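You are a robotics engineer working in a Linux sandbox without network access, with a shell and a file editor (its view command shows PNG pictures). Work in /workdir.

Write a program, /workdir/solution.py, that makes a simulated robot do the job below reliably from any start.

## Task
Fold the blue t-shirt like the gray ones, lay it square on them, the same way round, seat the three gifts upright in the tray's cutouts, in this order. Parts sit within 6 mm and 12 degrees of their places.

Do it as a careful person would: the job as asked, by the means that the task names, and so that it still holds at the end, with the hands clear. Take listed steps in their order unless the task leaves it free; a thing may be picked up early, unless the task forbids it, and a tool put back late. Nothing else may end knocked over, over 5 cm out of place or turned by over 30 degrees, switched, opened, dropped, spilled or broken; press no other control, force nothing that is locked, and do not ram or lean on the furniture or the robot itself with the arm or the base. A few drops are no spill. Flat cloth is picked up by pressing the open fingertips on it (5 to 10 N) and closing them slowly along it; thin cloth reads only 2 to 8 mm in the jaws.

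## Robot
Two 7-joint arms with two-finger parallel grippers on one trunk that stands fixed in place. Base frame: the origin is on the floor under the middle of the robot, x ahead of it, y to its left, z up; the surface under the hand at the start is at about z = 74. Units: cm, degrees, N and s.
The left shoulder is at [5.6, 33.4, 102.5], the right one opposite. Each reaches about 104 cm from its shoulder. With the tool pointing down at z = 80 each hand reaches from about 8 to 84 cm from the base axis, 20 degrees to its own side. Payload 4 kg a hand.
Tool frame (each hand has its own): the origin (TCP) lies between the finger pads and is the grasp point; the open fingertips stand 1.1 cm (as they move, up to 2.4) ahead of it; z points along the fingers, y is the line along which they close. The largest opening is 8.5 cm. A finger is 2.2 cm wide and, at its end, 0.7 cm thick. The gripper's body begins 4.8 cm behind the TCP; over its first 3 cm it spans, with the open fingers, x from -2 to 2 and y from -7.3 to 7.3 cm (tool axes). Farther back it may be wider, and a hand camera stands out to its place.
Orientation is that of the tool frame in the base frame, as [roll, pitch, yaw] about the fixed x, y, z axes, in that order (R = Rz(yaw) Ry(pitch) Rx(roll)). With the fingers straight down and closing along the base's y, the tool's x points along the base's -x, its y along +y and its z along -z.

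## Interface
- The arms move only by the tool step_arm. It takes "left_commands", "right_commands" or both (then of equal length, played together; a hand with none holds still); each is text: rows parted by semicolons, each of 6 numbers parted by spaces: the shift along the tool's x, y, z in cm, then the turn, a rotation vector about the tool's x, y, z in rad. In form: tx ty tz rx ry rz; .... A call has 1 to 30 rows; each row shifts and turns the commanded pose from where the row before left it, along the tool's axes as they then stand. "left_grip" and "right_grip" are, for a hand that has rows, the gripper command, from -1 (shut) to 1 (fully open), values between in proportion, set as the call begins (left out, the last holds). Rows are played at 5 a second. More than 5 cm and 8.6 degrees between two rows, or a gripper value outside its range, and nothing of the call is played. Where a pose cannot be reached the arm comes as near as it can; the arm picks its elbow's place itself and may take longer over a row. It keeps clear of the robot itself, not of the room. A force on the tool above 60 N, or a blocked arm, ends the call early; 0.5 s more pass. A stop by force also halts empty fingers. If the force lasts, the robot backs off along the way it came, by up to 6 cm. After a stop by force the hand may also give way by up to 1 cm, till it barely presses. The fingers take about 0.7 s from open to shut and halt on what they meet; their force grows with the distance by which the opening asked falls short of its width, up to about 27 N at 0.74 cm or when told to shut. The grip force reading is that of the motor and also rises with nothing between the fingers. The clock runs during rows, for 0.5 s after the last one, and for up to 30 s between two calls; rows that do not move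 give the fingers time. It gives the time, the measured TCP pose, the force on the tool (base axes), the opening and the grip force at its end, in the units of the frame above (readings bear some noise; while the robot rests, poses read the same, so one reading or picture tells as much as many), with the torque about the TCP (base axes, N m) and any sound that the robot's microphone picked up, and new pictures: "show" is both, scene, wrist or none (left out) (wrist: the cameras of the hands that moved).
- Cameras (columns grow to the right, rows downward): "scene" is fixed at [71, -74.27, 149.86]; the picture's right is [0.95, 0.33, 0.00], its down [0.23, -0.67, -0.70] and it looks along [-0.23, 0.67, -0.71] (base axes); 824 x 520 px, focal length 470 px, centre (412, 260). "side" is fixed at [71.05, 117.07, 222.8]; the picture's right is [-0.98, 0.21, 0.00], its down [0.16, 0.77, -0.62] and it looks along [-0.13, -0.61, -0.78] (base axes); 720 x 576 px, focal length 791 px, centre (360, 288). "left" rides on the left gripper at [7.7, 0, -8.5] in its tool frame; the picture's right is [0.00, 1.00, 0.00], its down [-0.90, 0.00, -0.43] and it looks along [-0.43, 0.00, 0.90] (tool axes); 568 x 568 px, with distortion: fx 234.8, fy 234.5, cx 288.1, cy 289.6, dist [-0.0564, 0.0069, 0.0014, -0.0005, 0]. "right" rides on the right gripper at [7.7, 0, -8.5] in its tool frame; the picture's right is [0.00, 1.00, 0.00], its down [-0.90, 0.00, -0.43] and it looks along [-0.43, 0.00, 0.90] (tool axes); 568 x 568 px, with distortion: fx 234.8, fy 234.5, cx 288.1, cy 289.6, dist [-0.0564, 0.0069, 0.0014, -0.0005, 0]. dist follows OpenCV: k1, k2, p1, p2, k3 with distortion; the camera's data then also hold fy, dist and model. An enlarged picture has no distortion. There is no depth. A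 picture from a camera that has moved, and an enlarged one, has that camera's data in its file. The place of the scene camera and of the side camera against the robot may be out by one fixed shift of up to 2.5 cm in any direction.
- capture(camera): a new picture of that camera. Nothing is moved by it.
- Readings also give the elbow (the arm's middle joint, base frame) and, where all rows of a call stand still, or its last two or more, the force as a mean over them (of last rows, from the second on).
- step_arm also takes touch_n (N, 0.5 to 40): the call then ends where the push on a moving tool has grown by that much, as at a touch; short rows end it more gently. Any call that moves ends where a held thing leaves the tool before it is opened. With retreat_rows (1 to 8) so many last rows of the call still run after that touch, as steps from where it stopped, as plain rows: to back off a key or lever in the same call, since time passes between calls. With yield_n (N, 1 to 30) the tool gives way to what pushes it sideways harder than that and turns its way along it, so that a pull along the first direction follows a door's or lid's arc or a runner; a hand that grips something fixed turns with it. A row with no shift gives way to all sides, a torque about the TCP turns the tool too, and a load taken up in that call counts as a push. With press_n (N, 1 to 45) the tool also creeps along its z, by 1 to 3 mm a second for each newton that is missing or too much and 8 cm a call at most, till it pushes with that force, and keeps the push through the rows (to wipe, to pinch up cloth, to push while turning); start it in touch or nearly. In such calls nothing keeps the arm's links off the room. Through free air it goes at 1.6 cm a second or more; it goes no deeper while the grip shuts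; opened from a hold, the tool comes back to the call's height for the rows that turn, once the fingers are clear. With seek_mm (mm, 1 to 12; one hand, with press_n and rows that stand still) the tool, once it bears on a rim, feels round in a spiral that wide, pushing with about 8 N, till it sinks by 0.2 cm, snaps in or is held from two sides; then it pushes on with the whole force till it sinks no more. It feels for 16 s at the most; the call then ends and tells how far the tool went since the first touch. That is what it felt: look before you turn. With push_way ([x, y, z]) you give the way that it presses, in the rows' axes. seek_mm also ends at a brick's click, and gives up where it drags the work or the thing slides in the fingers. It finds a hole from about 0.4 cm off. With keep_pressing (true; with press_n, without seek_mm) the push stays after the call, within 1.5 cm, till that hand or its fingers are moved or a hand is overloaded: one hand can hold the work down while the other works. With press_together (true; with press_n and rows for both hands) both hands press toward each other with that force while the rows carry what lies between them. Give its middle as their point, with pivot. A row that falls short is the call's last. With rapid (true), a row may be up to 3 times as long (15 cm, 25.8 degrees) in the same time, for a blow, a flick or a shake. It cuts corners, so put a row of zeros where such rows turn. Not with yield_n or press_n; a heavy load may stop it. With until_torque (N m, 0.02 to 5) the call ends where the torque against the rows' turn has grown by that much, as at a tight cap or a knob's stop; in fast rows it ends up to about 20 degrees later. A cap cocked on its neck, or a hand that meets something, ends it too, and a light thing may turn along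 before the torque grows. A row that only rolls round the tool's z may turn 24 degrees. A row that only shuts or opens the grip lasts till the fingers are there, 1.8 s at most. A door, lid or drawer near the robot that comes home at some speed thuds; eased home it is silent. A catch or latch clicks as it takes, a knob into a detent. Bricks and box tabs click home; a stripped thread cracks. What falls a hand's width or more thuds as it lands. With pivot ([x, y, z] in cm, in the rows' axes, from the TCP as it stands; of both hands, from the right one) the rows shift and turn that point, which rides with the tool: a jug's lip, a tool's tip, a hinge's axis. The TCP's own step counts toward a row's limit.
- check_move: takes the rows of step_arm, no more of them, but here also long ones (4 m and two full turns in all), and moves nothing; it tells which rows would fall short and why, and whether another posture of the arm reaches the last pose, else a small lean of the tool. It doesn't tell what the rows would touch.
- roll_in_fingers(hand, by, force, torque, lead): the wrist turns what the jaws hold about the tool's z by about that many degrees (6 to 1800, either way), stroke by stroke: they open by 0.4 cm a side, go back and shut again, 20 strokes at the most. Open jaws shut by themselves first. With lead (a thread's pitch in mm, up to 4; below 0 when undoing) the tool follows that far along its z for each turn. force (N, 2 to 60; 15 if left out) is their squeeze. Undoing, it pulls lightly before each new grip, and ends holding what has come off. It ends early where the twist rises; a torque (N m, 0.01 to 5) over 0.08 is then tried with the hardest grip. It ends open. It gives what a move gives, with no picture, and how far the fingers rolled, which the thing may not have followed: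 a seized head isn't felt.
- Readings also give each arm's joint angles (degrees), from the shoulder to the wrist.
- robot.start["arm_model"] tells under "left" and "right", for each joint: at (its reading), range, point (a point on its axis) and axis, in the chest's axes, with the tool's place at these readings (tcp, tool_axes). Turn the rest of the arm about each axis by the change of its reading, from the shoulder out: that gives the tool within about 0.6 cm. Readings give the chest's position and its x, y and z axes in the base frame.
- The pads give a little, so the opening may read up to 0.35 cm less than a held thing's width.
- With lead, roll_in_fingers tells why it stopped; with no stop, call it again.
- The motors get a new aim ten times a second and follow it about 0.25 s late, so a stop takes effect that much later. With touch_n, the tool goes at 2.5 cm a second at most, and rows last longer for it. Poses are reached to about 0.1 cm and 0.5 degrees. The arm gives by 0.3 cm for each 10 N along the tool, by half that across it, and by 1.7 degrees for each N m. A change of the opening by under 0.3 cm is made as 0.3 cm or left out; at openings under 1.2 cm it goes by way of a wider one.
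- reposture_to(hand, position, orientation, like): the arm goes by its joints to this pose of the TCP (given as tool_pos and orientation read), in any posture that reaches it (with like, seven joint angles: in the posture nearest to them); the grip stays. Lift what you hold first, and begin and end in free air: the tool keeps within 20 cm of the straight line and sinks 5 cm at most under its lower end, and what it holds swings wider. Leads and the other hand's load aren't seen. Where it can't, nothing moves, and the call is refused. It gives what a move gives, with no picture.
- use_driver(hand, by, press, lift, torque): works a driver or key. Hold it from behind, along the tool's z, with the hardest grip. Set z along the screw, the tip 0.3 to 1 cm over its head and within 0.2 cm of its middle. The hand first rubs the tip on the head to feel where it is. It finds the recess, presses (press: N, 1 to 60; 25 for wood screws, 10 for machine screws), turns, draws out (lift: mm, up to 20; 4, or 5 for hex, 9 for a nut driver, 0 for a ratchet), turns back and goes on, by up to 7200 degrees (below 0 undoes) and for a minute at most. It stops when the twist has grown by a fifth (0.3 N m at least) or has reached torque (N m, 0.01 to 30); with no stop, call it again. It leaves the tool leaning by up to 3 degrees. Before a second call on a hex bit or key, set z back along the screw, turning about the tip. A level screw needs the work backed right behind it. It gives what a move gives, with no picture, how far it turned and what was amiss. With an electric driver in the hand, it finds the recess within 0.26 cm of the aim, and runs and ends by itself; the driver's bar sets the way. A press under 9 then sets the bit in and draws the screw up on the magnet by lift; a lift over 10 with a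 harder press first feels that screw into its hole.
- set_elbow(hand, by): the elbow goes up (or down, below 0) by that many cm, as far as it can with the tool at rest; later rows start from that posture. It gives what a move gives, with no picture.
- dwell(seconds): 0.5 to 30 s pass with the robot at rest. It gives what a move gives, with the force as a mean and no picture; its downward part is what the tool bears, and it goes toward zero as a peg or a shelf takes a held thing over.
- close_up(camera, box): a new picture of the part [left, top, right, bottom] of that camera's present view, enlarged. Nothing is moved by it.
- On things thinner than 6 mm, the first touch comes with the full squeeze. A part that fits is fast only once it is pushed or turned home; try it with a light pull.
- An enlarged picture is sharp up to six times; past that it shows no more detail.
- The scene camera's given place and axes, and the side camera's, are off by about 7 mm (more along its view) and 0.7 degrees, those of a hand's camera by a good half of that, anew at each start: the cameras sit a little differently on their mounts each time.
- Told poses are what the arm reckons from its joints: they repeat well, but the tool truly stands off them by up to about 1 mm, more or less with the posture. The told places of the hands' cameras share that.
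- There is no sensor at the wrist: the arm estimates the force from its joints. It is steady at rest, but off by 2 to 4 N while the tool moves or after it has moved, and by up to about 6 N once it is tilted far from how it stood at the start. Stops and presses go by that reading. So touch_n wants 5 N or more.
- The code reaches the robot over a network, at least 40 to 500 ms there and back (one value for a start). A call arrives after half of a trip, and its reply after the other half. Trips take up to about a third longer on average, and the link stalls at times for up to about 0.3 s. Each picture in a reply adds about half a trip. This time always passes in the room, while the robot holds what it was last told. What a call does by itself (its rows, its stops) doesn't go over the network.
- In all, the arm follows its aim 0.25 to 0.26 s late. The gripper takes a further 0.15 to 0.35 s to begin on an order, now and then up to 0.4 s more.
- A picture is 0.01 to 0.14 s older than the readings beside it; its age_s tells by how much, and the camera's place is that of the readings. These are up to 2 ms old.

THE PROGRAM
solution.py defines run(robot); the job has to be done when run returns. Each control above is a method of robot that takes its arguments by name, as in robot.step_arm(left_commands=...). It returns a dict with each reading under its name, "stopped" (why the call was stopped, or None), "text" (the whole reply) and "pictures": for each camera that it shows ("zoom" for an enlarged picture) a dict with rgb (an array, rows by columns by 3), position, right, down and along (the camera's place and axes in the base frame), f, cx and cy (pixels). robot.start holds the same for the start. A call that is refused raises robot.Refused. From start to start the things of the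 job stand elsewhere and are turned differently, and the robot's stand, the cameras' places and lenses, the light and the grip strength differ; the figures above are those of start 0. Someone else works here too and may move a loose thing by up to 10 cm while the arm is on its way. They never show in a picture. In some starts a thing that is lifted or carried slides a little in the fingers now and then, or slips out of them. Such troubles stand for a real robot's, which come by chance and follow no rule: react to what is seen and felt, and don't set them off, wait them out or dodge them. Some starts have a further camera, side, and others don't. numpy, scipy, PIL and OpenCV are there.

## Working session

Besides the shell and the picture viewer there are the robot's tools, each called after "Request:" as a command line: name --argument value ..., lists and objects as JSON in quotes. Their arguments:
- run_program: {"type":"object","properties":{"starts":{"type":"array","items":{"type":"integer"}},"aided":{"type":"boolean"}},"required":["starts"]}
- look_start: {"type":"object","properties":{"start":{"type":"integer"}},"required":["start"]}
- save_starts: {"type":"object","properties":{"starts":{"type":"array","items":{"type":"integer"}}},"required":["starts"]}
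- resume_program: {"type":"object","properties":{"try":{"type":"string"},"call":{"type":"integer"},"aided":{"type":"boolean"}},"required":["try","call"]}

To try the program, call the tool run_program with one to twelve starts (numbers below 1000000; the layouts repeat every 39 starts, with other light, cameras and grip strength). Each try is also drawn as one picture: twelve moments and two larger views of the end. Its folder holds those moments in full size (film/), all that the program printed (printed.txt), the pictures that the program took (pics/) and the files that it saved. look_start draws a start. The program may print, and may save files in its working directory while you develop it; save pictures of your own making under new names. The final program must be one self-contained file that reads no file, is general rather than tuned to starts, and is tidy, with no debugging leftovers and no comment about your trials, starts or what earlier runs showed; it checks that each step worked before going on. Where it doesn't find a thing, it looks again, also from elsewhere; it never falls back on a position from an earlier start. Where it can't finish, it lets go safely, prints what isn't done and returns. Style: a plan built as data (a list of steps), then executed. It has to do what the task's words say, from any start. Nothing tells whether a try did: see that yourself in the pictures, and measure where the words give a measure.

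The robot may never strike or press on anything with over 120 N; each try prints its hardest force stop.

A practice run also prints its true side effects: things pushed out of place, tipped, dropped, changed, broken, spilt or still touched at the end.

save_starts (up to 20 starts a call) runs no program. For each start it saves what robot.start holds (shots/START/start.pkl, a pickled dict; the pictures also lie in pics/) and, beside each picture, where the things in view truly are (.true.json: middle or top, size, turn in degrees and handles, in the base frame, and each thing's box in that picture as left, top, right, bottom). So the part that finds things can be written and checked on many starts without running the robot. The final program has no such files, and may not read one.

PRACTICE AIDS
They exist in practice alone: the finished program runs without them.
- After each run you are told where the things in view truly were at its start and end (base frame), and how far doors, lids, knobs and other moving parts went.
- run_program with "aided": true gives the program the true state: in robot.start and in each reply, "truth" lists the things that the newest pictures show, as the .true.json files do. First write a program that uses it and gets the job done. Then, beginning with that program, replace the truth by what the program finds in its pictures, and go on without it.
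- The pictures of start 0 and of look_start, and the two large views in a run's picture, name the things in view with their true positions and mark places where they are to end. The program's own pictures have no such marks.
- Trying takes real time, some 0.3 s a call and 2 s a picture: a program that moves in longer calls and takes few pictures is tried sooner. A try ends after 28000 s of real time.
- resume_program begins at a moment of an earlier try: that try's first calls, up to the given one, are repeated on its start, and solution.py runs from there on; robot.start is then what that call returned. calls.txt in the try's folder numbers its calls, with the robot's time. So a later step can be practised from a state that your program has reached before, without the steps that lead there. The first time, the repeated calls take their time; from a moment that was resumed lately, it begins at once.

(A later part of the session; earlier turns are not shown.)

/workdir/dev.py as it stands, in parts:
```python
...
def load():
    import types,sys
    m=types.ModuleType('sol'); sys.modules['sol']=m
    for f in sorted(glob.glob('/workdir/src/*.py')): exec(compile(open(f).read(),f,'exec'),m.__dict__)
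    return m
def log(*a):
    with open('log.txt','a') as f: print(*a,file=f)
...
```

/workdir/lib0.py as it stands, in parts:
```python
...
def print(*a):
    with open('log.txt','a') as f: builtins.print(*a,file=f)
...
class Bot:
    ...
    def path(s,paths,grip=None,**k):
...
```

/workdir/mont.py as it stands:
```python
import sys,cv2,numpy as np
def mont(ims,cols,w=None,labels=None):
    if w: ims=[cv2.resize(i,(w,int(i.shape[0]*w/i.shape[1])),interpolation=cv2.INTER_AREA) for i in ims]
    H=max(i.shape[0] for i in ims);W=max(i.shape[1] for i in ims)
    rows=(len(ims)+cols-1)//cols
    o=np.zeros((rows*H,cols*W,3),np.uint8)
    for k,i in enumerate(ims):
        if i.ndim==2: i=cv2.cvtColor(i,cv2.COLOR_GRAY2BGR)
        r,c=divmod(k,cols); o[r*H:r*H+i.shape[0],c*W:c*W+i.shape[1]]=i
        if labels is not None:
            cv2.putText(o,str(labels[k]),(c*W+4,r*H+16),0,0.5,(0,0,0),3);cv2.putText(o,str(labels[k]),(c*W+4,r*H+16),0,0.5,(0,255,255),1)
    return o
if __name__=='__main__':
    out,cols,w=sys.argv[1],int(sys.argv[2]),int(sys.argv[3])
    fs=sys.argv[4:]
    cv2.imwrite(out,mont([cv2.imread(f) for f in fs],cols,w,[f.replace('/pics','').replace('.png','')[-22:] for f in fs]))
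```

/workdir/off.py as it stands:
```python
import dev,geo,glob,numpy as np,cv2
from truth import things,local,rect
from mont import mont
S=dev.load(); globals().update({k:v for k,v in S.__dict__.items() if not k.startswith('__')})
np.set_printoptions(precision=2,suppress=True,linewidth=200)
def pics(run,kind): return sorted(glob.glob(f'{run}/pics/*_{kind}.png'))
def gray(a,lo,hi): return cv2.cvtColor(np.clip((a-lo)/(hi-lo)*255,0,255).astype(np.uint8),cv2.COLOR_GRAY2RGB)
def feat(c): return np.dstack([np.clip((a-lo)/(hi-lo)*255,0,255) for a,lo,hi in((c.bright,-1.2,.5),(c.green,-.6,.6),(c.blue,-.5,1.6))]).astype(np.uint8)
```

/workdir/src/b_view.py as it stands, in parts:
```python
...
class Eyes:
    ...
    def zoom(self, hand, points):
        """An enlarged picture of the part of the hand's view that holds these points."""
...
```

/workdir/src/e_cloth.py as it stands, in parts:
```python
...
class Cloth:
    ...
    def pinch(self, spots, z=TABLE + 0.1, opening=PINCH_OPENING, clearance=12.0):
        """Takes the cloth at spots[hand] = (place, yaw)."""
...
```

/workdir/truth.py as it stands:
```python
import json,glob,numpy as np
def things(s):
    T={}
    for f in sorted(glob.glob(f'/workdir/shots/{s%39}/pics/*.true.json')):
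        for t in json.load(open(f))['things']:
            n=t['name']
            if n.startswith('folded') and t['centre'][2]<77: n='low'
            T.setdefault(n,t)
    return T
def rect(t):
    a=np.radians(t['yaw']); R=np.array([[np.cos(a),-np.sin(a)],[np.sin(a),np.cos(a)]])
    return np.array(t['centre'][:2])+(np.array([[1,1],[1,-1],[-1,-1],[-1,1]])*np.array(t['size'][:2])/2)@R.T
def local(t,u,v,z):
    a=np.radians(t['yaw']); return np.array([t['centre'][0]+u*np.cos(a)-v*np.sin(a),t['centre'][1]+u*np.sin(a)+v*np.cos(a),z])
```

View /workdir/v/a.png

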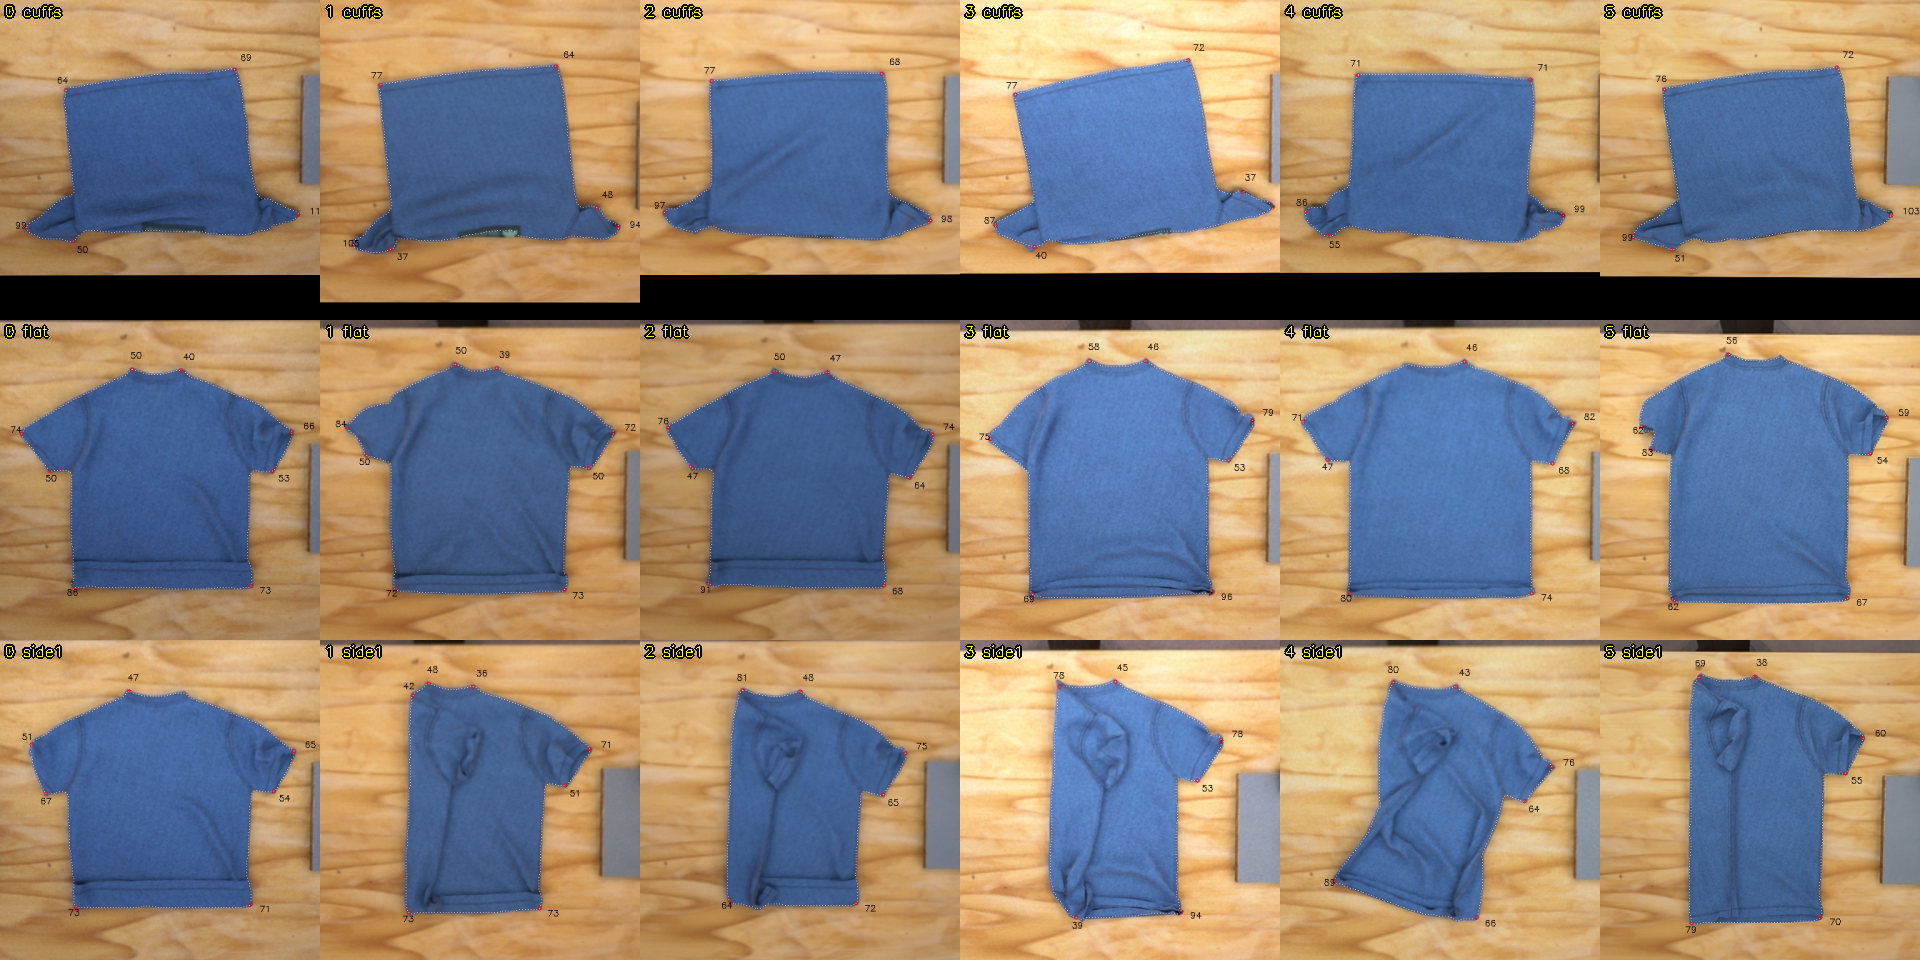

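View /workdir/v/b.png

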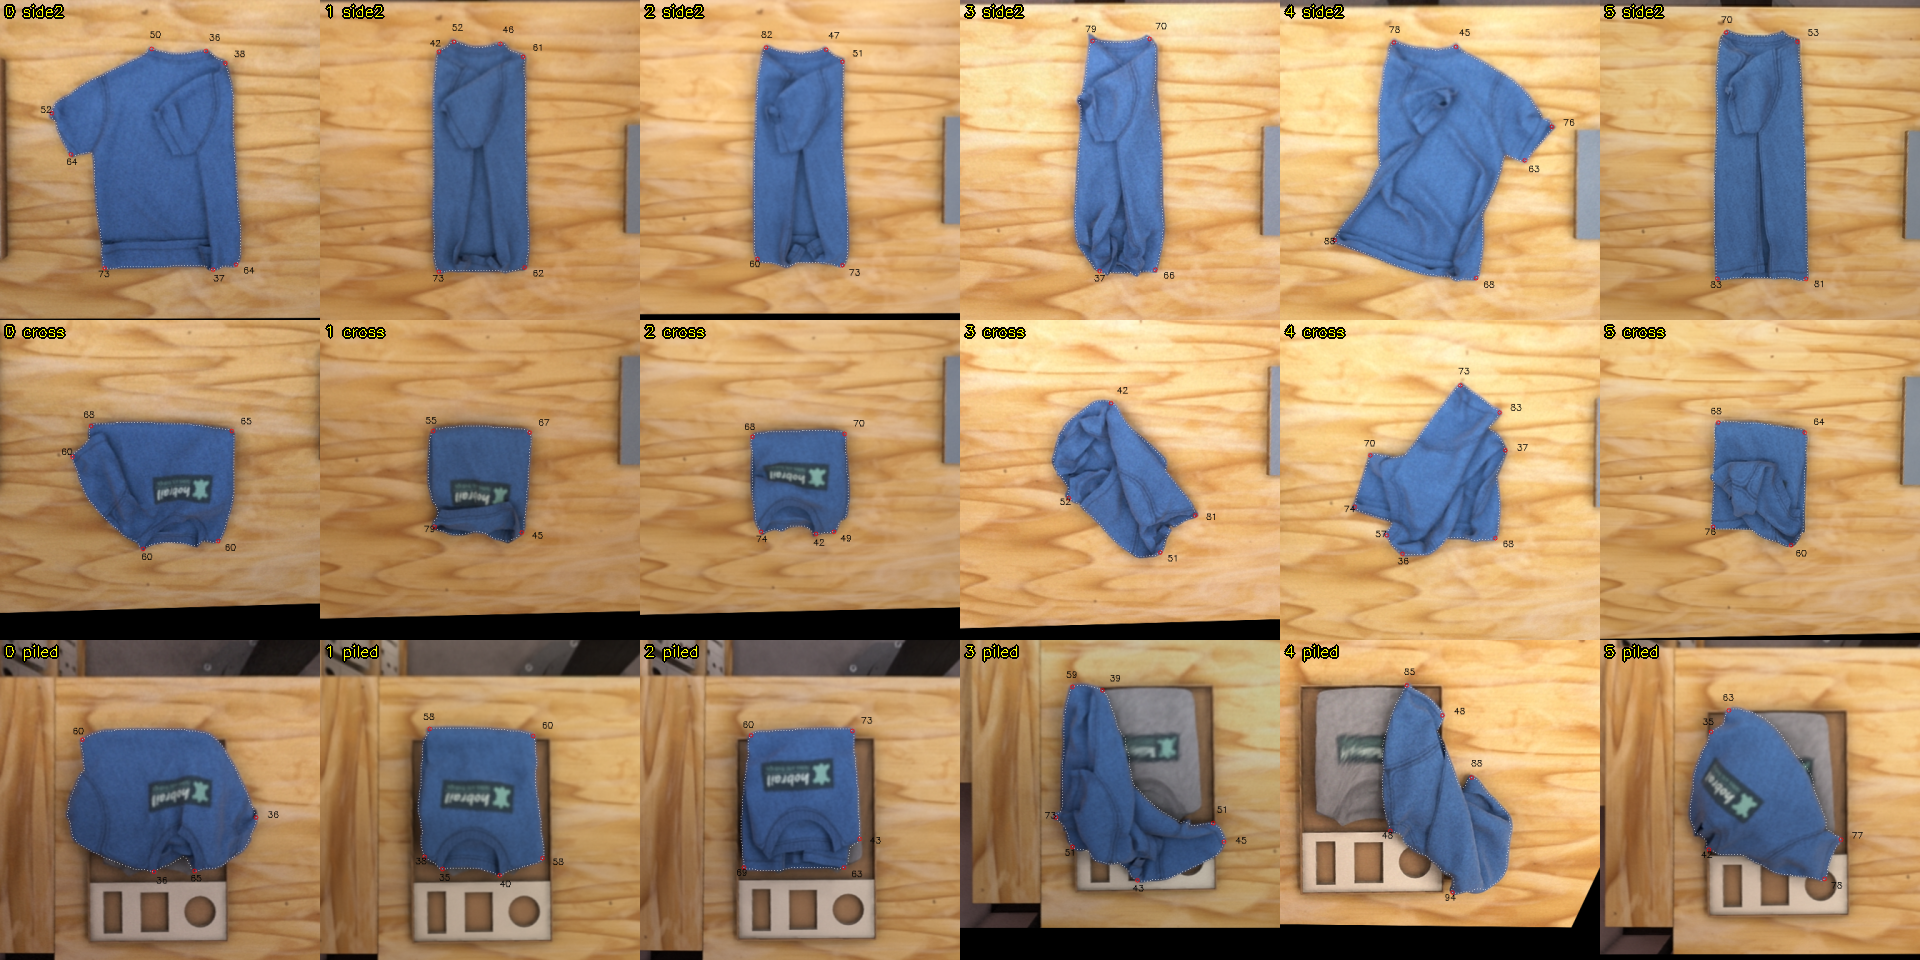

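```bash
cd /workdir && cat > brief.py <<'EOF'
import sys,re
def brief(path,a=0,b=999):
    txt=open(path).read()
    for m in re.finditer(r'^#(\d+) (\w+) (.*?)(?=^#\d+ |\Z)',txt,re.S|re.M):
        n=int(m[1])
        if not a<=n<=b: continue
        body=m[3]; head=body.split('\n')[0]
        o=f'#{n} '+(m[2][:5] if m[2]!='step_arm' else '')+' '+re.sub(r' T=.*?( |$)',' ',head)[:40 if 'pic' in head else 16]
        for h in re.finditer(r'^    ([lr]) \[(.*?)\] \[(.*?)\] F\[(.*?)\] w(\S+) J',body,re.M):
            p=[round(float(x),1) for x in h[2].split(',')]; f=[round(float(x)) for x in h[4].split(',')]
            o+=f' {h[1]}{p}F{f}w{h[5]}'.replace(', ',',')
        for l in body.split('\n')[1:]:
            if l.startswith('    !'): o+=' '+l.strip()[:150]
            elif l and not l.startswith('  '): o+='\n   '+l[:110]
        print(o)
if __name__=='__main__': brief(sys.argv[1]+'/log.txt',*map(int,sys.argv[2:]))
EOF
python3 brief.py runs/009_start24 5 60
```

```text
#5  3s sim 3.1  l[46.3,6.0,116.1]F[2,0,0]w8.51/0.0 r[42.0,-32.1,110.0]F[-1,-2,1]w8.51/0.1
#6 close 1s {'camera': 'left', 'box': [71, 0, 503
   LOOK heap area 287 [([42.8, 5.8], 53), ([51.5, -3.5], 58), ([57.3, -5.0], 73), ([62.2, 0.7], 36), ([61.9, 5.8]
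#7  6s sim 3.8  l[46.5,14.4,78.4]F[1,1,1]w3.04/0.0 r[57.3,-3.1,78.4]F[0,-1,0]w3.01/0.0
#8  9s sim 1.0  l[46.6,14.5,76.7]F[1,1,7]w3.04/0.5 r[57.4,-3.2,76.7]F[0,-1,5]w3.01/0.2
#9  66s sim 6.4  l[46.6,14.3,76.8]F[0,2,5]w0.36/11.5 r[57.5,-3.2,76.8]F[1,0,4]w0.36/33.8
#10  49s sim 3.8  l[40.0,15.0,116.4]F[1,1,-1]w0.32/10.7 r[40.0,-5.9,116.3]F[0,-2,-1]w0.36/34.0
#11  48s sim 6.0  l[40.0,26.6,116.5]F[1,-4,-2]w0.36/11.2 r[39.9,-17.4,116.5]F[-1,5,0]w0.4/34.1 ! stopped in row 27 (left hand): the force on the tool changed by as much as was asked; the commanded pose now lies on the row's line, as far along as
   stretched 43.94981342451865
#12  34s sim 4.1  l[72.1,26.0,79.4]F[0,-2,-1]w0.32/11.9 r[72.1,-17.0,79.4]F[0,2,0]w0.4/34.3
#13  18s sim 2.8  l[72.1,26.2,79.3]F[0,2,1]w4.03/0.0 r[72.2,-17.3,79.4]F[0,-2,-1]w4.0/0.1
#14  6s sim 1.2  l[72.2,26.1,87.3]F[1,1,0]w4.03/0.1 r[72.2,-17.2,87.4]F[-1,-1,0]w4.0/0.0
#15  3s sim 3.4  l[48.3,4.7,115.7]F[0,2,-1]w8.51/0.1 r[42.2,-33.7,110.2]F[1,-2,0]w8.51/0.2
#16 close 1s {'camera': 'left', 'box': [76, 0, 512
   LOOK cuffs area 940 [([51.9, -10.4], 64), ([75.9, -17.3], 99), ([78.2, -9.1], 50), ([73.6, 30.2], 112), ([48.2
#17  4s sim 3.9  l[49.8,18.6,78.3]F[1,2,-1]w3.01/0.2 r[53.2,-9.7,78.4]F[1,-1,0]w3.01/0.1
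#18  5s sim 1.0  l[49.9,18.6,76.6]F[0,1,4]w3.01/0.0 r[53.2,-9.7,76.6]F[0,-2,3]w3.04/0.4
#19  54s sim 6.2  l[50.0,18.5,76.6]F[0,0,6]w0.29/33.5 r[53.2,-9.6,76.6]F[0,0,4]w0.4/12.8
   half 13.663029542433463
#20  26s sim 3.3  l[28.1,19.2,118.2]F[2,0,-2]w0.29/33.8 r[28.1,-10.4,118.3]F[1,1,0]w0.4/12.3
#21  33s sim 4.3  l[71.5,19.6,77.6]F[-1,-3,0]w0.29/33.9 r[71.5,-10.8,77.8]F[0,4,0]w0.4/12.4
#22  13s sim 2.2  l[71.6,20.0,77.6]F[0,-1,-1]w3.96/0.0 r[71.6,-11.1,77.7]F[-1,1,0]w4.0/0.0
#23  6s sim 1.2  l[71.7,19.9,85.7]F[1,1,-2]w3.96/0.1 r[71.6,-11.0,85.6]F[-1,-1,-1]w4.0/0.1
#24  3s sim 3.4  l[48.2,4.7,115.7]F[0,1,2]w8.51/0.1 r[42.1,-33.7,110.1]F[0,-2,0]w8.51/0.1
#25 close 1s {'camera': 'left', 'box': [77, 0, 512
   LOOK flat area 1267 [([47.3, -19.5], 74), ([53.8, -14.5], 50), ([74.1, -10.3], 86), ([74.0, 20.6], 73), ([53.9
   frame Frame(origin=array([74.024553  ,  5.16912795]), angle=np.float64(181.18007410137102)) L 37.9241302875914
#26  6s sim 6.5  l[47.8,-11.1,96.3]F[2,1,0]w3.01/0.1 r[66.3,-14.9,92.9]F[-2,0,0]w2.95/0.2 ! left hand out of reach, approached as far as the arm can: row 8 (row 8: the arm would meet the other arm; short by 3.6 cm and 0.0 degrees)
#27  8s sim 5.1  l[47.3,-17.9,76.6]F[0,1,2]w3.01/0.0 r[72.2,-9.6,76.8]F[-2,-2,5]w2.95/0.1
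#28  35s sim 6.2  l[47.3,-18.0,76.7]F[1,0,3]w0.32/4.2 r[72.3,-9.5,76.9]F[-1,-1,4]w0.36/34.2
#29  17s sim 2.7  l[47.3,-17.1,79.2]F[0,1,0]w0.2/34.1 r[72.2,-8.9,78.4]F[-1,-2,1]w0.36/34.0 ! left hand out of reach, approached as far as the arm can: row 2 (row 2: the arm would meet the other arm; short by 1.5 cm and 0.0 degrees)
#30  9s sim 2.0  l[47.3,-17.1,79.2]F[0,1,0]w3.01/0.1 r[72.2,-8.9,78.4]F[0,-2,1]w2.95/0.1
#31  4s sim 0.8  l[47.3,-17.1,79.8]F[1,2,0]w3.01/0.1 r[72.2,-8.9,81.1]F[0,-1,-2]w2.95/0.0 ! left hand out of reach, approached as far as the arm can: row 1 (row 1: the arm would meet the other arm; short by 2.0 cm and 0.0 degrees)
#32  6s sim 3.7  l[47.9,4.5,116.0]F[0,1,0]w8.51/0.1 r[41.9,-33.4,109.9]F[-1,-2,0]w8.51/0.1
#33 close 1s {'camera': 'left', 'box': [72, 0, 505
   LOOK side1 area 1269 [([46.0, -18.2], 51), ([54.6, -15.7], 67), ([74.4, -10.4], 73), ([74.0, 20.1], 71), ([54.
#34  10s sim 8.2  l[71.6,19.9,78.7]F[1,0,0]w2.95/0.2 r[47.0,26.4,78.5]F[-1,-1,0]w3.04/0.0
#35  6s sim 1.1  l[71.6,19.8,76.8]F[1,0,3]w2.95/0.4 r[46.9,26.5,76.8]F[0,-1,3]w3.04/0.3
#36  13s sim 2.0  l[71.6,19.7,76.8]F[1,0,3]w0.2/33.7 r[47.0,26.5,76.8]F[1,-3,4]w0.2/33.8
#37  24s sim 4.2  l[71.8,8.2,78.2]F[0,0,1]w0.2/33.7 r[47.6,0.5,78.0]F[1,-2,0]w0.2/33.5
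#38  12s sim 2.0  l[71.8,8.3,78.1]F[0,-1,1]w3.01/0.1 r[47.7,0.5,78.0]F[1,-2,0]w3.01/0.0
#39  7s sim 1.5  l[71.8,8.3,86.2]F[2,1,0]w3.01/0.1 r[47.6,0.5,86.1]F[-1,-2,0]w3.01/0.0
#40  3s sim 2.6  l[47.9,4.6,116.1]F[0,2,-1]w8.51/0.1 r[41.8,-33.4,110.0]F[1,-2,1]w8.48/0.1
#41 close 1s {'camera': 'left', 'box': [72, 0, 504
   LOOK side2 area 971 [([48.1, -18.0], 52), ([55.3, -14.6], 64), ([75.2, -8.7], 73), ([75.5, 10.3], 37), ([74.6,
#42  7s sim 3.9  l[39.6,11.5,78.8]F[1,1,0]w3.01/0.1 r[39.4,-2.4,78.6]F[0,-1,1]w3.01/0.1
#43  8s sim 1.2  l[39.6,11.4,76.8]F[3,0,3]w3.01/0.4 r[39.4,-2.4,76.7]F[0,-2,2]w3.01/0.0
#44  16s sim 2.4  l[39.6,11.4,76.9]F[3,-1,6]w0.29/34.3 r[39.4,-2.4,76.8]F[0,-1,3]w0.32/33.9
#45  30s sim 4.6  l[78.0,12.5,78.3]F[-1,0,2]w0.29/34.1 r[78.7,-2.0,78.1]F[-1,0,2]w0.32/33.5
#46  14s sim 2.3  l[78.0,12.5,78.1]F[0,1,1]w2.95/0.0 r[78.7,-2.0,78.0]F[0,-1,0]w3.01/0.2
#47  7s sim 1.3  l[77.8,12.6,86.2]F[1,1,0]w2.95/0.1 r[78.7,-2.0,86.0]F[-1,-1,-1]w3.01/0.2
#48  5s sim 3.7  l[53.9,4.7,116.2]F[1,2,0]w8.51/0.0 r[41.8,-33.4,110.1]F[1,-2,0]w8.48/0.1
#49 close 1s {'camera': 'left', 'box': [74, 0, 470
   LOOK cross area 515 [([62.1, -9.4], 68), ([67.6, -12.7], 60), ([83.6, -0.3], 60), ([82.2, 12.8], 60), ([63.1, 
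#50 captu 1s {'camera': 'scene'} pic 067_scene.png
   bundle 22.015348712714648 28.281628082745964
   pile Frame(origin=array([ 50.5, -38.9]), angle=2.0) {'name': 'folded gray t-shirt', 'centre': [50.5, -38.9, 77
#51  4s sim 4.1  l[62.2,8.5,79.1]F[0,1,0]w4.0/0.1 r[62.5,-4.5,79.0]F[0,-2,-1]w4.03/0.1
#52  5s sim 1.1  l[62.1,8.5,77.1]F[0,0,1]w4.03/0.4 r[62.4,-4.6,77.0]F[-1,0,0]w4.03/0.1
#53  16s sim 2.2  l[62.2,8.4,77.2]F[0,1,3]w0.32/33.8 r[62.4,-4.6,77.0]F[0,0,0]w0.4/34.1
#54  42s sim 6.2  l[62.5,-30.6,104.3]F[-1,-1,0]w0.32/33.8 r[63.5,-44.9,104.7]F[-1,-1,0]w0.4/34.2
#55  36s sim 4.5  l[39.7,-32.6,82.7]F[0,1,-1]w0.29/33.7 r[40.0,-45.7,82.5]F[0,-2,1]w0.4/33.3
#56  12s sim 2.1  l[39.7,-32.6,82.7]F[0,1,0]w4.48/0.0 r[39.9,-45.7,82.5]F[-1,-1,0]w4.52/0.2
#57  3s sim 1.2  l[39.6,-32.5,90.7]F[2,0,-1]w4.48/0.0 r[40.0,-45.7,90.6]F[0,-3,-1]w4.52/0.0
#58  4s sim 3.8  l[42.0,-0.9,110.2]F[1,0,0]w8.48/0.0 r[44.3,-38.8,116.0]F[-1,-1,-1]w8.51/0.1
#59 close 2s {'camera': 'right', 'box': [69, 0, 50
   LOOK piled area 672 [([38.3, -51.9], 60), ([61.4, -39.3], 36), ([61.2, -32.3], 65), ([51.9, -21.5], 36)] 
#60 captu 1s {'camera': 'scene'} pic 077_scene.png
   wall 5309.675310134888
```

```bash
cd /workdir && for s in 63 102 141 180 219; do echo == $s; python3 brief.py runs/009_start$s 5 60 | grep "/3[0-9]\.\|/2[0-9]\.\|!" ; done | cut -c1-150
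```

```text
== 63
#11  49s sim 6.0  l[39.4,25.9,117.5]F[0,-1,-1]w0.27/8.9 r[40.0,-17.6,116.6]F[1,3,0]w0.32/10.0 ! stopped in row 26 (right hand): the force on the tool 
#26  7s sim 7.3  l[45.0,-11.9,95.3]F[1,-1,1]w3.0/0.1 r[65.4,-13.8,92.9]F[-2,0,-1]w3.0/0.1 ! left hand out of reach, approached as far as the arm can: 
#53  37s sim 2.3  l[62.4,12.3,77.4]F[0,1,5]w0.67/43.2 r[63.0,-0.8,77.2]F[1,-1,6]w0.8/37.9
#54  71s sim 5.5  l[62.3,-30.9,101.8]F[-1,-4,0]w0.63/42.9 r[63.5,-45.1,102.0]F[-2,1,-1]w0.71/35.2
#55  40s sim 3.8  l[40.2,-32.5,82.5]F[-2,-2,0]w0.63/43.2 r[40.6,-45.9,82.4]F[1,0,1]w0.76/35.3
== 102
#11  45s sim 5.8  l[40.0,25.6,116.5]F[1,-5,1]w0.32/11.7 r[39.9,-16.8,116.4]F[2,4,0]w0.36/39.0 ! stopped in row 25 (left hand): the force on the tool c
#12  34s sim 4.4  l[72.0,25.2,79.3]F[-2,-2,2]w0.28/11.1 r[72.2,-16.2,79.6]F[2,3,0]w0.36/39.1
#26  7s sim 7.2  l[47.1,-11.8,94.8]F[-1,0,0]w3.0/0.1 r[66.0,-15.5,93.0]F[2,0,1]w3.0/0.0 ! left hand out of reach, approached as far as the arm can: ro
#29  29s sim 4.4  l[46.7,6.5,77.7]F[2,0,0]w0.2/39.5 r[71.7,-0.8,77.7]F[2,-2,1]w0.4/8.4
#34  7s sim 6.7  l[72.0,18.4,88.7]F[1,0,0]w2.96/0.1 r[46.9,23.4,89.4]F[0,1,-1]w3.04/0.2 ! right hand out of reach, approached as far as the arm can: r
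#36  15s sim 2.2  l[71.9,18.4,76.8]F[-2,-1,4]w0.12/38.6 r[47.7,26.4,76.9]F[2,-1,2]w0.24/38.7
#37  36s sim 5.2  l[71.7,7.9,77.7]F[1,0,0]w0.12/38.2 r[47.8,0.4,77.7]F[-2,1,0]w0.24/39.0
#45  67s sim 4.9  l[79.3,10.9,78.1]F[-2,0,1]w0.16/38.4 r[71.4,-3.2,78.1]F[2,0,0]w0.24/3.8
#53  88s sim 6.4  l[63.1,11.5,77.3]F[0,-1,3]w0.6/22.4 r[63.2,-1.3,77.3]F[2,0,5]w0.64/20.9
#54  65s sim 5.6  l[62.2,-30.9,100.3]F[2,-2,0]w0.48/39.0 r[63.6,-45.0,100.6]F[0,1,-1]w0.44/39.1
#55  54s sim 4.0  l[39.4,-32.6,82.6]F[1,1,3]w0.48/38.3 r[40.1,-45.8,82.4]F[3,2,4]w0.44/38.8
== 141
#11  58s sim 6.9  l[40.0,28.9,116.4]F[0,-5,-1]w0.33/8.9 r[40.1,-19.7,116.4]F[0,6,0]w0.37/38.2 ! stopped in row 30 (right hand): the force on the tool 
#12  36s sim 4.1  l[72.0,28.2,79.4]F[2,-5,2]w0.33/7.8 r[72.2,-19.2,79.6]F[-1,4,1]w0.37/38.9
#26  7s sim 7.0  l[46.9,-13.8,91.1]F[2,-1,1]w3.0/0.0 r[68.8,-12.8,90.9]F[-1,1,0]w3.0/0.1 ! left hand out of reach, approached as far as the arm can: r
#27  8s sim 3.8  l[46.5,-16.6,76.8]F[0,-1,0]w3.0/0.0 r[72.0,-9.9,76.8]F[-1,0,2]w3.0/0.0 ! stops so far: 1
#28  32s sim 6.2  l[46.5,-16.5,76.8]F[0,-1,1]w0.41/14.0 r[72.0,-9.9,76.9]F[0,0,1]w0.33/39.3 ! stops so far: 1
#29  42s sim 4.1  l[45.9,7.9,78.2]F[0,-1,1]w0.41/13.6 r[71.3,2.1,78.3]F[-1,0,3]w0.33/39.2 ! stops so far: 1
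#30  12s sim 2.0  l[45.9,7.9,78.2]F[1,0,1]w3.0/0.0 r[71.3,2.1,78.3]F[-1,0,2]w3.0/0.0 ! stops so far: 1
#31  7s sim 1.2  l[45.9,7.9,86.2]F[1,0,0]w3.0/0.0 r[71.3,2.1,86.4]F[-1,1,1]w3.0/0.0 ! stops so far: 1
#32  6s sim 3.1  l[48.0,4.6,116.2]F[2,0,2]w8.51/0.1 r[42.0,-33.8,110.2]F[0,0,0]w8.51/0.0 ! stops so far: 1
#34  7s sim 7.3  l[71.1,19.5,88.8]F[0,0,-1]w3.0/0.1 r[43.2,23.5,89.9]F[-1,0,1]w3.0/0.1 ! right hand out of reach, approached as far as the arm can: ro
#35  8s sim 3.4  l[71.3,19.4,76.7]F[-2,-1,4]w3.0/0.0 r[43.3,26.6,76.7]F[-1,0,4]w3.03/0.3 ! stops so far: 1
#36  45s sim 6.2  l[71.3,19.4,76.8]F[0,1,5]w0.44/12.8 r[43.3,26.6,76.7]F[-1,1,4]w0.37/7.5 ! stops so far: 1
#37  28s sim 4.1  l[71.6,8.2,78.1]F[-1,1,0]w0.44/12.3 r[44.0,-0.2,78.1]F[0,2,1]w0.37/7.7 ! stops so far: 1
#38  11s sim 2.0  l[71.6,8.2,78.1]F[-1,0,0]w3.03/0.0 r[44.1,-0.2,78.1]F[0,2,0]w3.03/0.1 ! stops so far: 1
#39  7s sim 1.9  l[71.6,8.3,86.0]F[1,-1,1]w3.03/0.1 r[44.1,-0.1,86.1]F[-1,1,0]w3.03/0.1 ! stops so far: 1
#40  3s sim 3.0  l[48.1,4.5,116.0]F[0,0,0]w8.47/0.1 r[41.8,-33.4,110.2]F[0,2,0]w8.47/0.1 ! stops so far: 1
#42  6s sim 4.3  l[34.9,11.1,78.7]F[-2,-1,0]w3.03/0.1 r[60.0,-2.2,78.8]F[-1,1,1]w2.96/0.1 ! stops so far: 1
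#43  5s sim 1.1  l[34.9,11.1,76.6]F[1,0,2]w3.03/0.1 r[60.0,-2.2,76.8]F[0,2,2]w2.96/0.7 ! stops so far: 1
#44  11s sim 2.0  l[34.9,11.1,76.7]F[0,0,2]w0.18/38.7 r[60.0,-2.2,76.8]F[-1,1,3]w0.18/38.9 ! stops so far: 1
#45  31s sim 4.6  l[76.7,12.0,77.9]F[-6,-3,2]w0.22/39.2 r[52.9,-2.3,78.2]F[6,3,0]w0.18/38.8 ! stops so far: 1
#46  16s sim 2.5  l[77.0,12.4,78.1]F[3,-1,1]w3.03/0.1 r[52.6,-2.4,78.2]F[0,2,1]w3.0/0.0 ! stops so far: 1
#47  6s sim 1.2  l[76.9,12.3,86.0]F[0,1,0]w3.0/0.0 r[52.5,-2.4,86.2]F[0,1,0]w3.0/0.1 ! stops so far: 1
#48  3s sim 3.4  l[54.1,4.6,116.0]F[0,1,0]w8.51/0.0 r[42.0,-33.4,110.2]F[0,1,0]w8.51/0.0 ! stops so far: 1
#51  5s sim 3.7  l[58.3,11.4,78.9]F[-1,3,0]w4.0/0.1 r[58.5,-1.9,79.0]F[0,-2,1]w4.0/0.0 ! stops so far: 1
#52  6s sim 1.0  l[58.3,11.4,76.9]F[2,3,0]w4.0/0.0 r[58.5,-1.9,77.0]F[0,-3,2]w4.0/0.0 ! stops so far: 1
#53  34s sim 4.6  l[58.2,11.1,77.0]F[1,-2,1]w0.0/31.1 r[58.5,-1.9,77.1]F[0,2,1]w0.41/38.5 ! stops so far: 1
#54  52s sim 6.4  l[62.3,-30.8,107.0]F[1,1,2]w0.0/31.5 r[63.7,-44.9,107.8]F[-1,1,0]w0.41/39.1 ! stops so far: 1 pic 072_scene.png
#55  49s sim 4.2  l[40.8,-32.4,82.4]F[3,0,0]w0.0/30.9 r[41.2,-45.6,82.7]F[1,1,1]w0.41/38.3 ! stops so far: 1 pic 073_scene.png
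#56  21s sim 2.3  l[40.8,-32.4,82.4]F[3,0,0]w4.48/0.1 r[41.2,-45.6,82.7]F[0,1,0]w4.55/0.0 ! stops so far: 1
#57  10s sim 1.2  l[40.8,-32.4,90.4]F[-2,0,0]w4.48/0.1 r[41.2,-45.6,90.7]F[-1,1,0]w4.55/0.1 ! stops so far: 1
#58  4s sim 3.2  l[42.1,-1.0,110.1]F[0,1,0]w8.47/0.1 r[44.4,-38.9,116.2]F[0,1,1]w8.51/0.0 ! stops so far: 1
== 180
#11  48s sim 6.0  l[40.0,26.2,116.4]F[1,-5,-1]w0.32/9.9 r[40.0,-17.2,116.5]F[-1,6,0]w0.36/43.0 ! stopped in row 26 (right hand): the force on the tool
#36  4s sim 2.1  l[44.3,26.6,76.6]F[-1,1,1]w0.0/34.8 r[72.1,-11.6,76.5]F[0,1,-2]w0.0/34.9
#37  6s sim 4.3  l[44.7,0.3,77.9]F[-1,1,-1]w0.0/34.6 r[71.9,0.8,77.9]F[-1,4,0]w0.0/35.4
#53  33s sim 6.4  l[50.4,9.2,76.9]F[0,1,0]w0.24/9.0 r[50.4,-5.1,77.0]F[1,0,-2]w0.0/29.5
#54  37s sim 6.4  l[62.5,-30.1,108.6]F[-3,2,2]w0.24/9.1 r[63.5,-45.4,109.8]F[0,0,-1]w0.0/29.2
#55  26s sim 4.4  l[40.1,-31.8,82.2]F[1,0,-1]w0.24/8.3 r[40.1,-46.2,82.7]F[1,0,0]w0.0/29.5
== 219
#11  52s sim 6.4  l[40.0,27.2,116.4]F[1,-8,0]w0.32/12.3 r[40.0,-18.1,116.5]F[1,5,-1]w0.41/10.0 ! stopped in row 28 (left hand): the force on the tool 
#19  15s sim 2.2  l[48.8,21.3,76.7]F[0,-1,4]w0.2/36.8 r[52.2,-7.8,76.6]F[2,0,2]w0.23/37.0
#20  29s sim 4.1  l[28.1,19.4,118.4]F[1,-1,-1]w0.2/36.9 r[28.3,-10.4,118.3]F[2,1,-1]w0.23/36.5
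#21  35s sim 5.3  l[71.5,20.0,77.7]F[2,-2,0]w0.2/37.5 r[71.5,-11.1,77.6]F[1,1,-2]w0.23/36.2
#26  6s sim 4.7  l[42.9,-11.7,91.9]F[2,-2,0]w3.04/0.0 r[68.9,-13.2,90.4]F[1,1,-2]w2.96/0.0 ! left hand out of reach, approached as far as the arm can:
#28  53s sim 6.4  l[42.2,-15.1,77.0]F[1,-1,5]w0.35/37.0 r[72.1,-10.2,76.7]F[2,-1,2]w0.29/11.2
#29  38s sim 3.4  l[41.5,3.8,77.9]F[-1,-2,1]w0.35/36.3 r[71.7,1.2,77.9]F[2,1,0]w0.29/10.7
#36  14s sim 2.2  l[70.8,19.1,76.7]F[0,-2,3]w0.2/35.8 r[42.2,25.5,76.8]F[2,-1,4]w0.32/37.0
#37  30s sim 4.7  l[71.3,8.7,78.0]F[0,-1,1]w0.2/36.8 r[42.9,0.3,77.8]F[2,1,-1]w0.32/36.9
#44  14s sim 2.1  l[33.4,10.3,76.7]F[0,-2,4]w0.32/37.0 r[42.0,-3.2,76.8]F[1,2,4]w0.2/36.7
#45  33s sim 4.8  l[73.4,11.7,78.3]F[0,-3,1]w0.29/37.1 r[66.2,-2.5,78.2]F[2,1,1]w0.2/37.4
#53  18s sim 2.4  l[57.0,11.4,77.0]F[0,-2,0]w0.0/26.9 r[57.8,-1.4,77.2]F[1,0,5]w0.43/37.2
#54  90s sim 5.6  l[62.3,-30.7,104.5]F[2,1,1]w0.0/26.5 r[63.8,-44.9,104.7]F[0,0,0]w0.32/37.6
#55  79s sim 4.3  l[39.2,-32.5,82.8]F[1,-1,0]w0.0/26.4 r[40.1,-45.8,82.4]F[3,1,3]w0.32/36.5
```

```bash
cd /workdir && ls runs/009_start63/pics | grep png | tr '\n' ' '; python3 - <<'EOF'
import glob,cv2,numpy as np
from mont import mont
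r='runs/009_start63'
sc=sorted(glob.glob(r+'/pics/*scene.png')); z=sorted(glob.glob(r+'/pics/*zoom.png'))
ims=[cv2.imread(f) for f in sc[-4:]]
cv2.imwrite('v/a.png',mont(ims,2,800))
cv2.imwrite('v/b.png',mont([cv2.imread(z[-1]),cv2.imread(sorted(glob.glob('runs/009_start219/pics/*zoom.png'))[-3])],2))
EOF
```

```text
000_left.png 000_right.png 000_scene.png 000_side.png 005_left.png 006_right.png 008_zoom.png 015_scene.png 021_zoom.png 027_scene.png 034_zoom.png 045_zoom.png 056_zoom.png 067_zoom.png 068_scene.png 073_scene.png 074_scene.png 078_zoom.png 079_scene.png 
```

View /workdir/v/a.png

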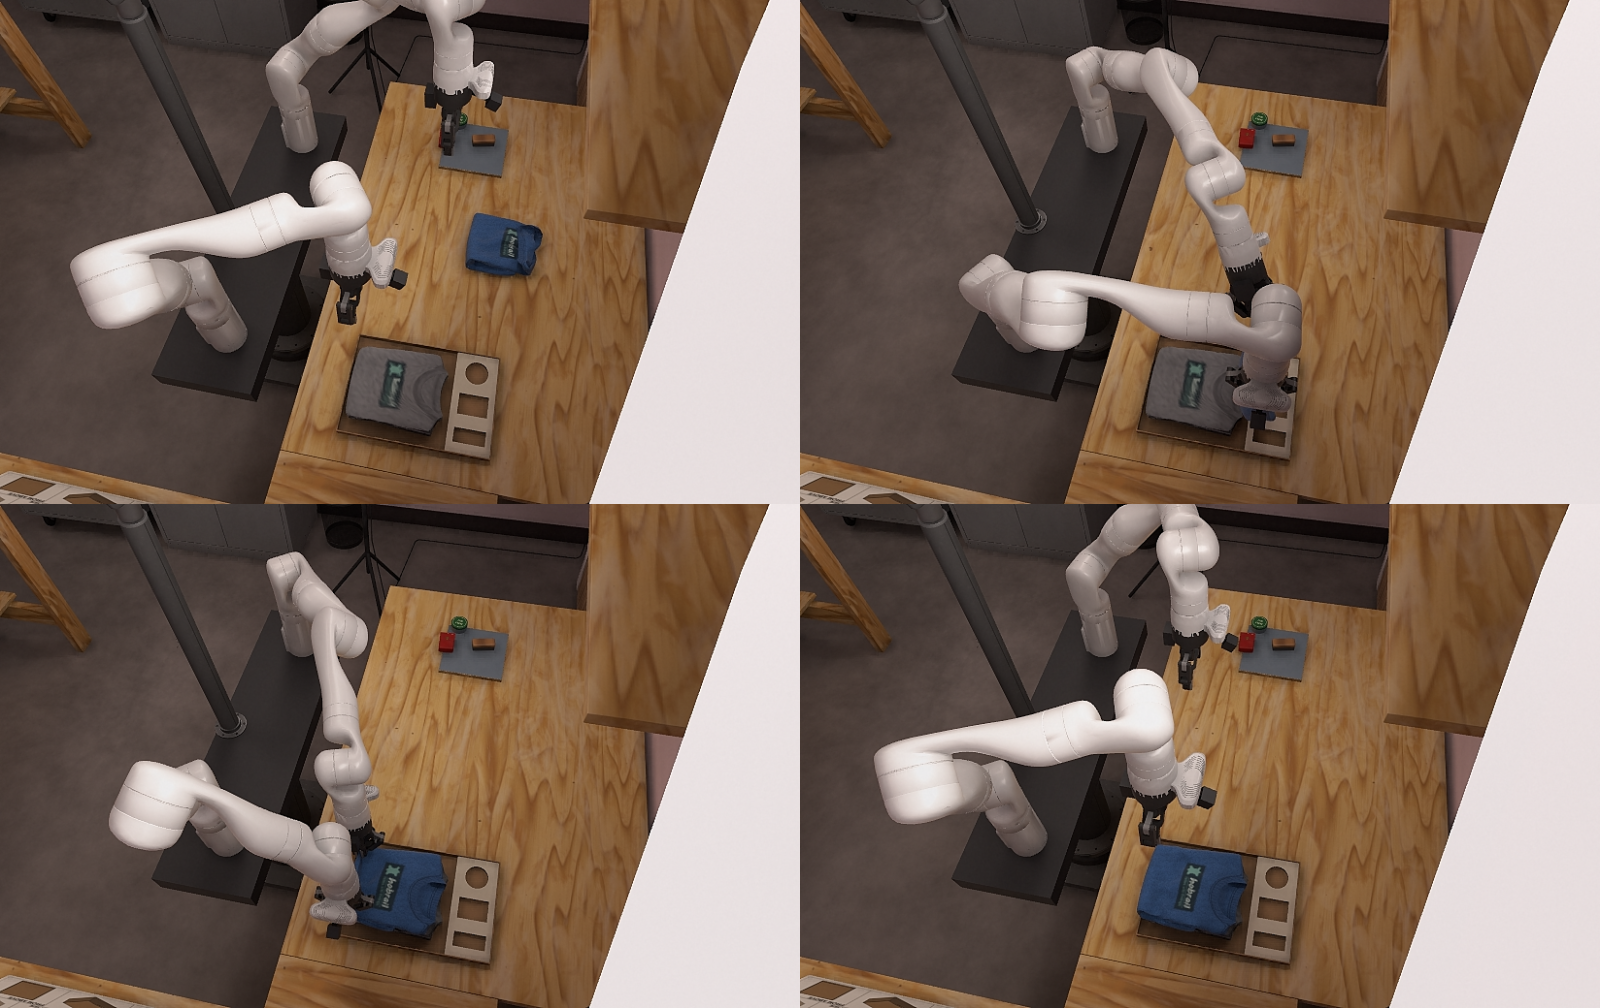

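View /workdir/v/b.png

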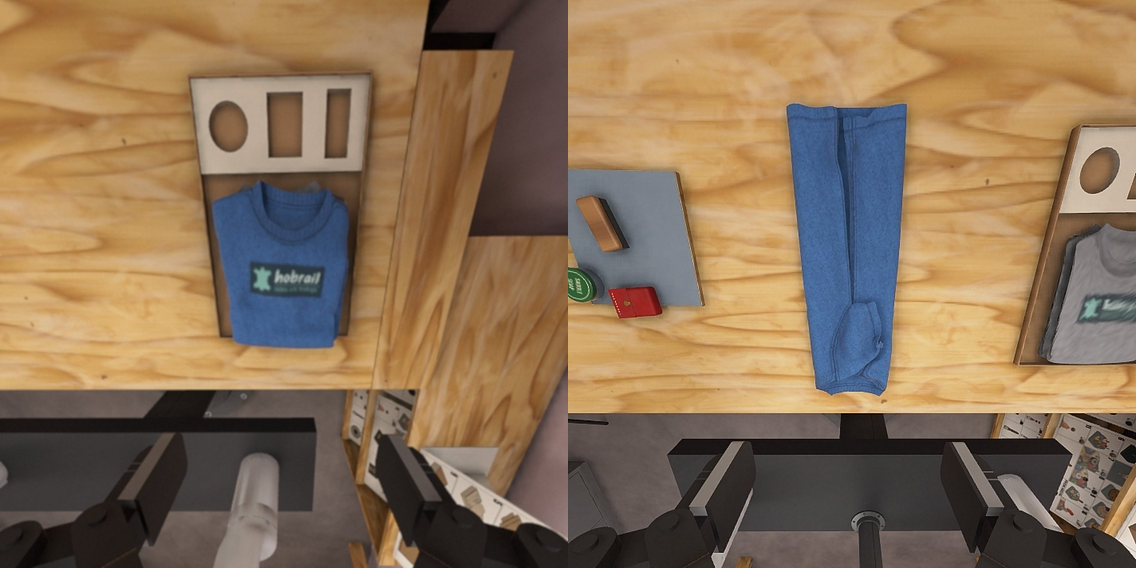

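```bash
cd /workdir
cat > kin.py <<'EOF'
import pickle,re,glob,numpy as np
from scipy.spatial.transform import Rotation as Rot
M=pickle.load(open('/workdir/shots/24/start.pkl','rb'))
AM=M['arm_model']; chest=np.array(M['chest position'])
def fk(h,J):
    m=AM[h]; js=m['joints'] if 'joints' in m else m
    R=np.eye(3); t=np.zeros(3); pts=[]
    for j,q in zip(js,J):
        p=R@np.array(j['point'])+t; a=R@np.array(j['axis']); pts.append(p+chest)
        Q=Rot.from_rotvec(a/np.linalg.norm(a)*np.radians(q-j['at'])).as_matrix(); R=Q@R; t=Q@(t-p)+p
    pts.append(R@np.array(m['tcp'])+t+chest); return np.array(pts)
def states(path):
    cur={}
    for m in re.finditer(r'^#(\d+) (\w+) (.*?)(?=^#\d+ |\Z)',open(path).read(),re.S|re.M):
        hs=re.findall(r'^    ([lr]) \[(.*?)\] \[(.*?)\] F.*? J\[(.*?)\]',m[3],re.M)
        for h in hs: cur['left' if h[0]=='l' else 'right']=[np.array(eval(x)) for x in h[1:]]
        if hs and len(cur)==2: yield int(m[1]),dict(cur),'meet' in m[3]
EOF
python3 - <<'EOF'
import sys; sys.path.insert(0,'/workdir')
from kin import *
from off import *
print({k:(v if k!='joints' else v[:7]) for k,v in AM['left'].items()} if isinstance(AM['left'],dict) else AM['left'])
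def poly(P,n=12): return np.concatenate([np.linspace(a,b,n) for a,b in zip(P,P[1:])])
for r in sorted(glob.glob('/workdir/runs/009*')):
    for n,c,meet in states(r+'/log.txt'):
        P={}
        for h in HANDS:
            F=fk(h,c[h][2]); R=Rot.from_euler('xyz',c[h][1],degrees=True).as_matrix()
            P[h]=np.array([SHOULDER[h],F[3],c[h][0]-31*R[:,2],c[h][0]-8*R[:,2]])
        D=np.linalg.norm(poly(P['left'])[:,None]-poly(P['right'])[None],axis=2); i,j=np.unravel_index(D.argmin(),D.shape)
        if meet or D.min()<16.5 and r.endswith('t24'): print(r[-3:],n,meet,D.min().round(1),(i/12).round(1),(j/12).round(1),P['left'][1].round(),P['left'][2].round(),P['right'][1].round(),P['right'][2].round())
EOF
```

```text
{'at': [29.14, 26.32, 51.02, 87.15, -20.73, 76.44, -156.15], 'range': [[-175.0, 175.0], [-126.0, 126.0], [-175.0, 175.0], [2.0, 145.0], [-175.0, 175.0], [-117.0, 117.0], [-175.0, 175.0]], 'point': [[6.0, 33.0, -12.84], [6.26, 33.47, 0.0], [14.72, 29.48, 18.86], [23.06, 24.38, 37.49], [41.78, 32.01, 32.4], [51.21, 36.16, 29.92], [51.22, 36.15, 13.17]], 'axis': [[0.0, 0.0, -1.0], [0.4869, 0.8734, 0.0], [0.3873, -0.2159, 0.8963], [-0.3023, 0.8887, 0.3447], [0.8892, 0.3932, -0.234], [-0.4043, 0.9146, 0.0005], [0.0002, 0.0007, -1.0]], 'slides': [False, False, False, False, False, False, False], 'tcp': [51.22, 36.16, -1.03], 'tool_axes': [[-1.0, 0.0, -0.0002], [0.0, 1.0, 0.0007], [0.0002, 0.0007, -1.0]]}Traceback (most recent call last):
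  File "<stdin>", line 10, in <module>
  File "/workdir/kin.py", line 9, in fk
    p=R@np.array(j['point'])+t; a=R@np.array(j['axis']); pts.append(p+chest)
                 ~^^^^^^^^^
TypeError: string indices must be integers, not 'str'
```

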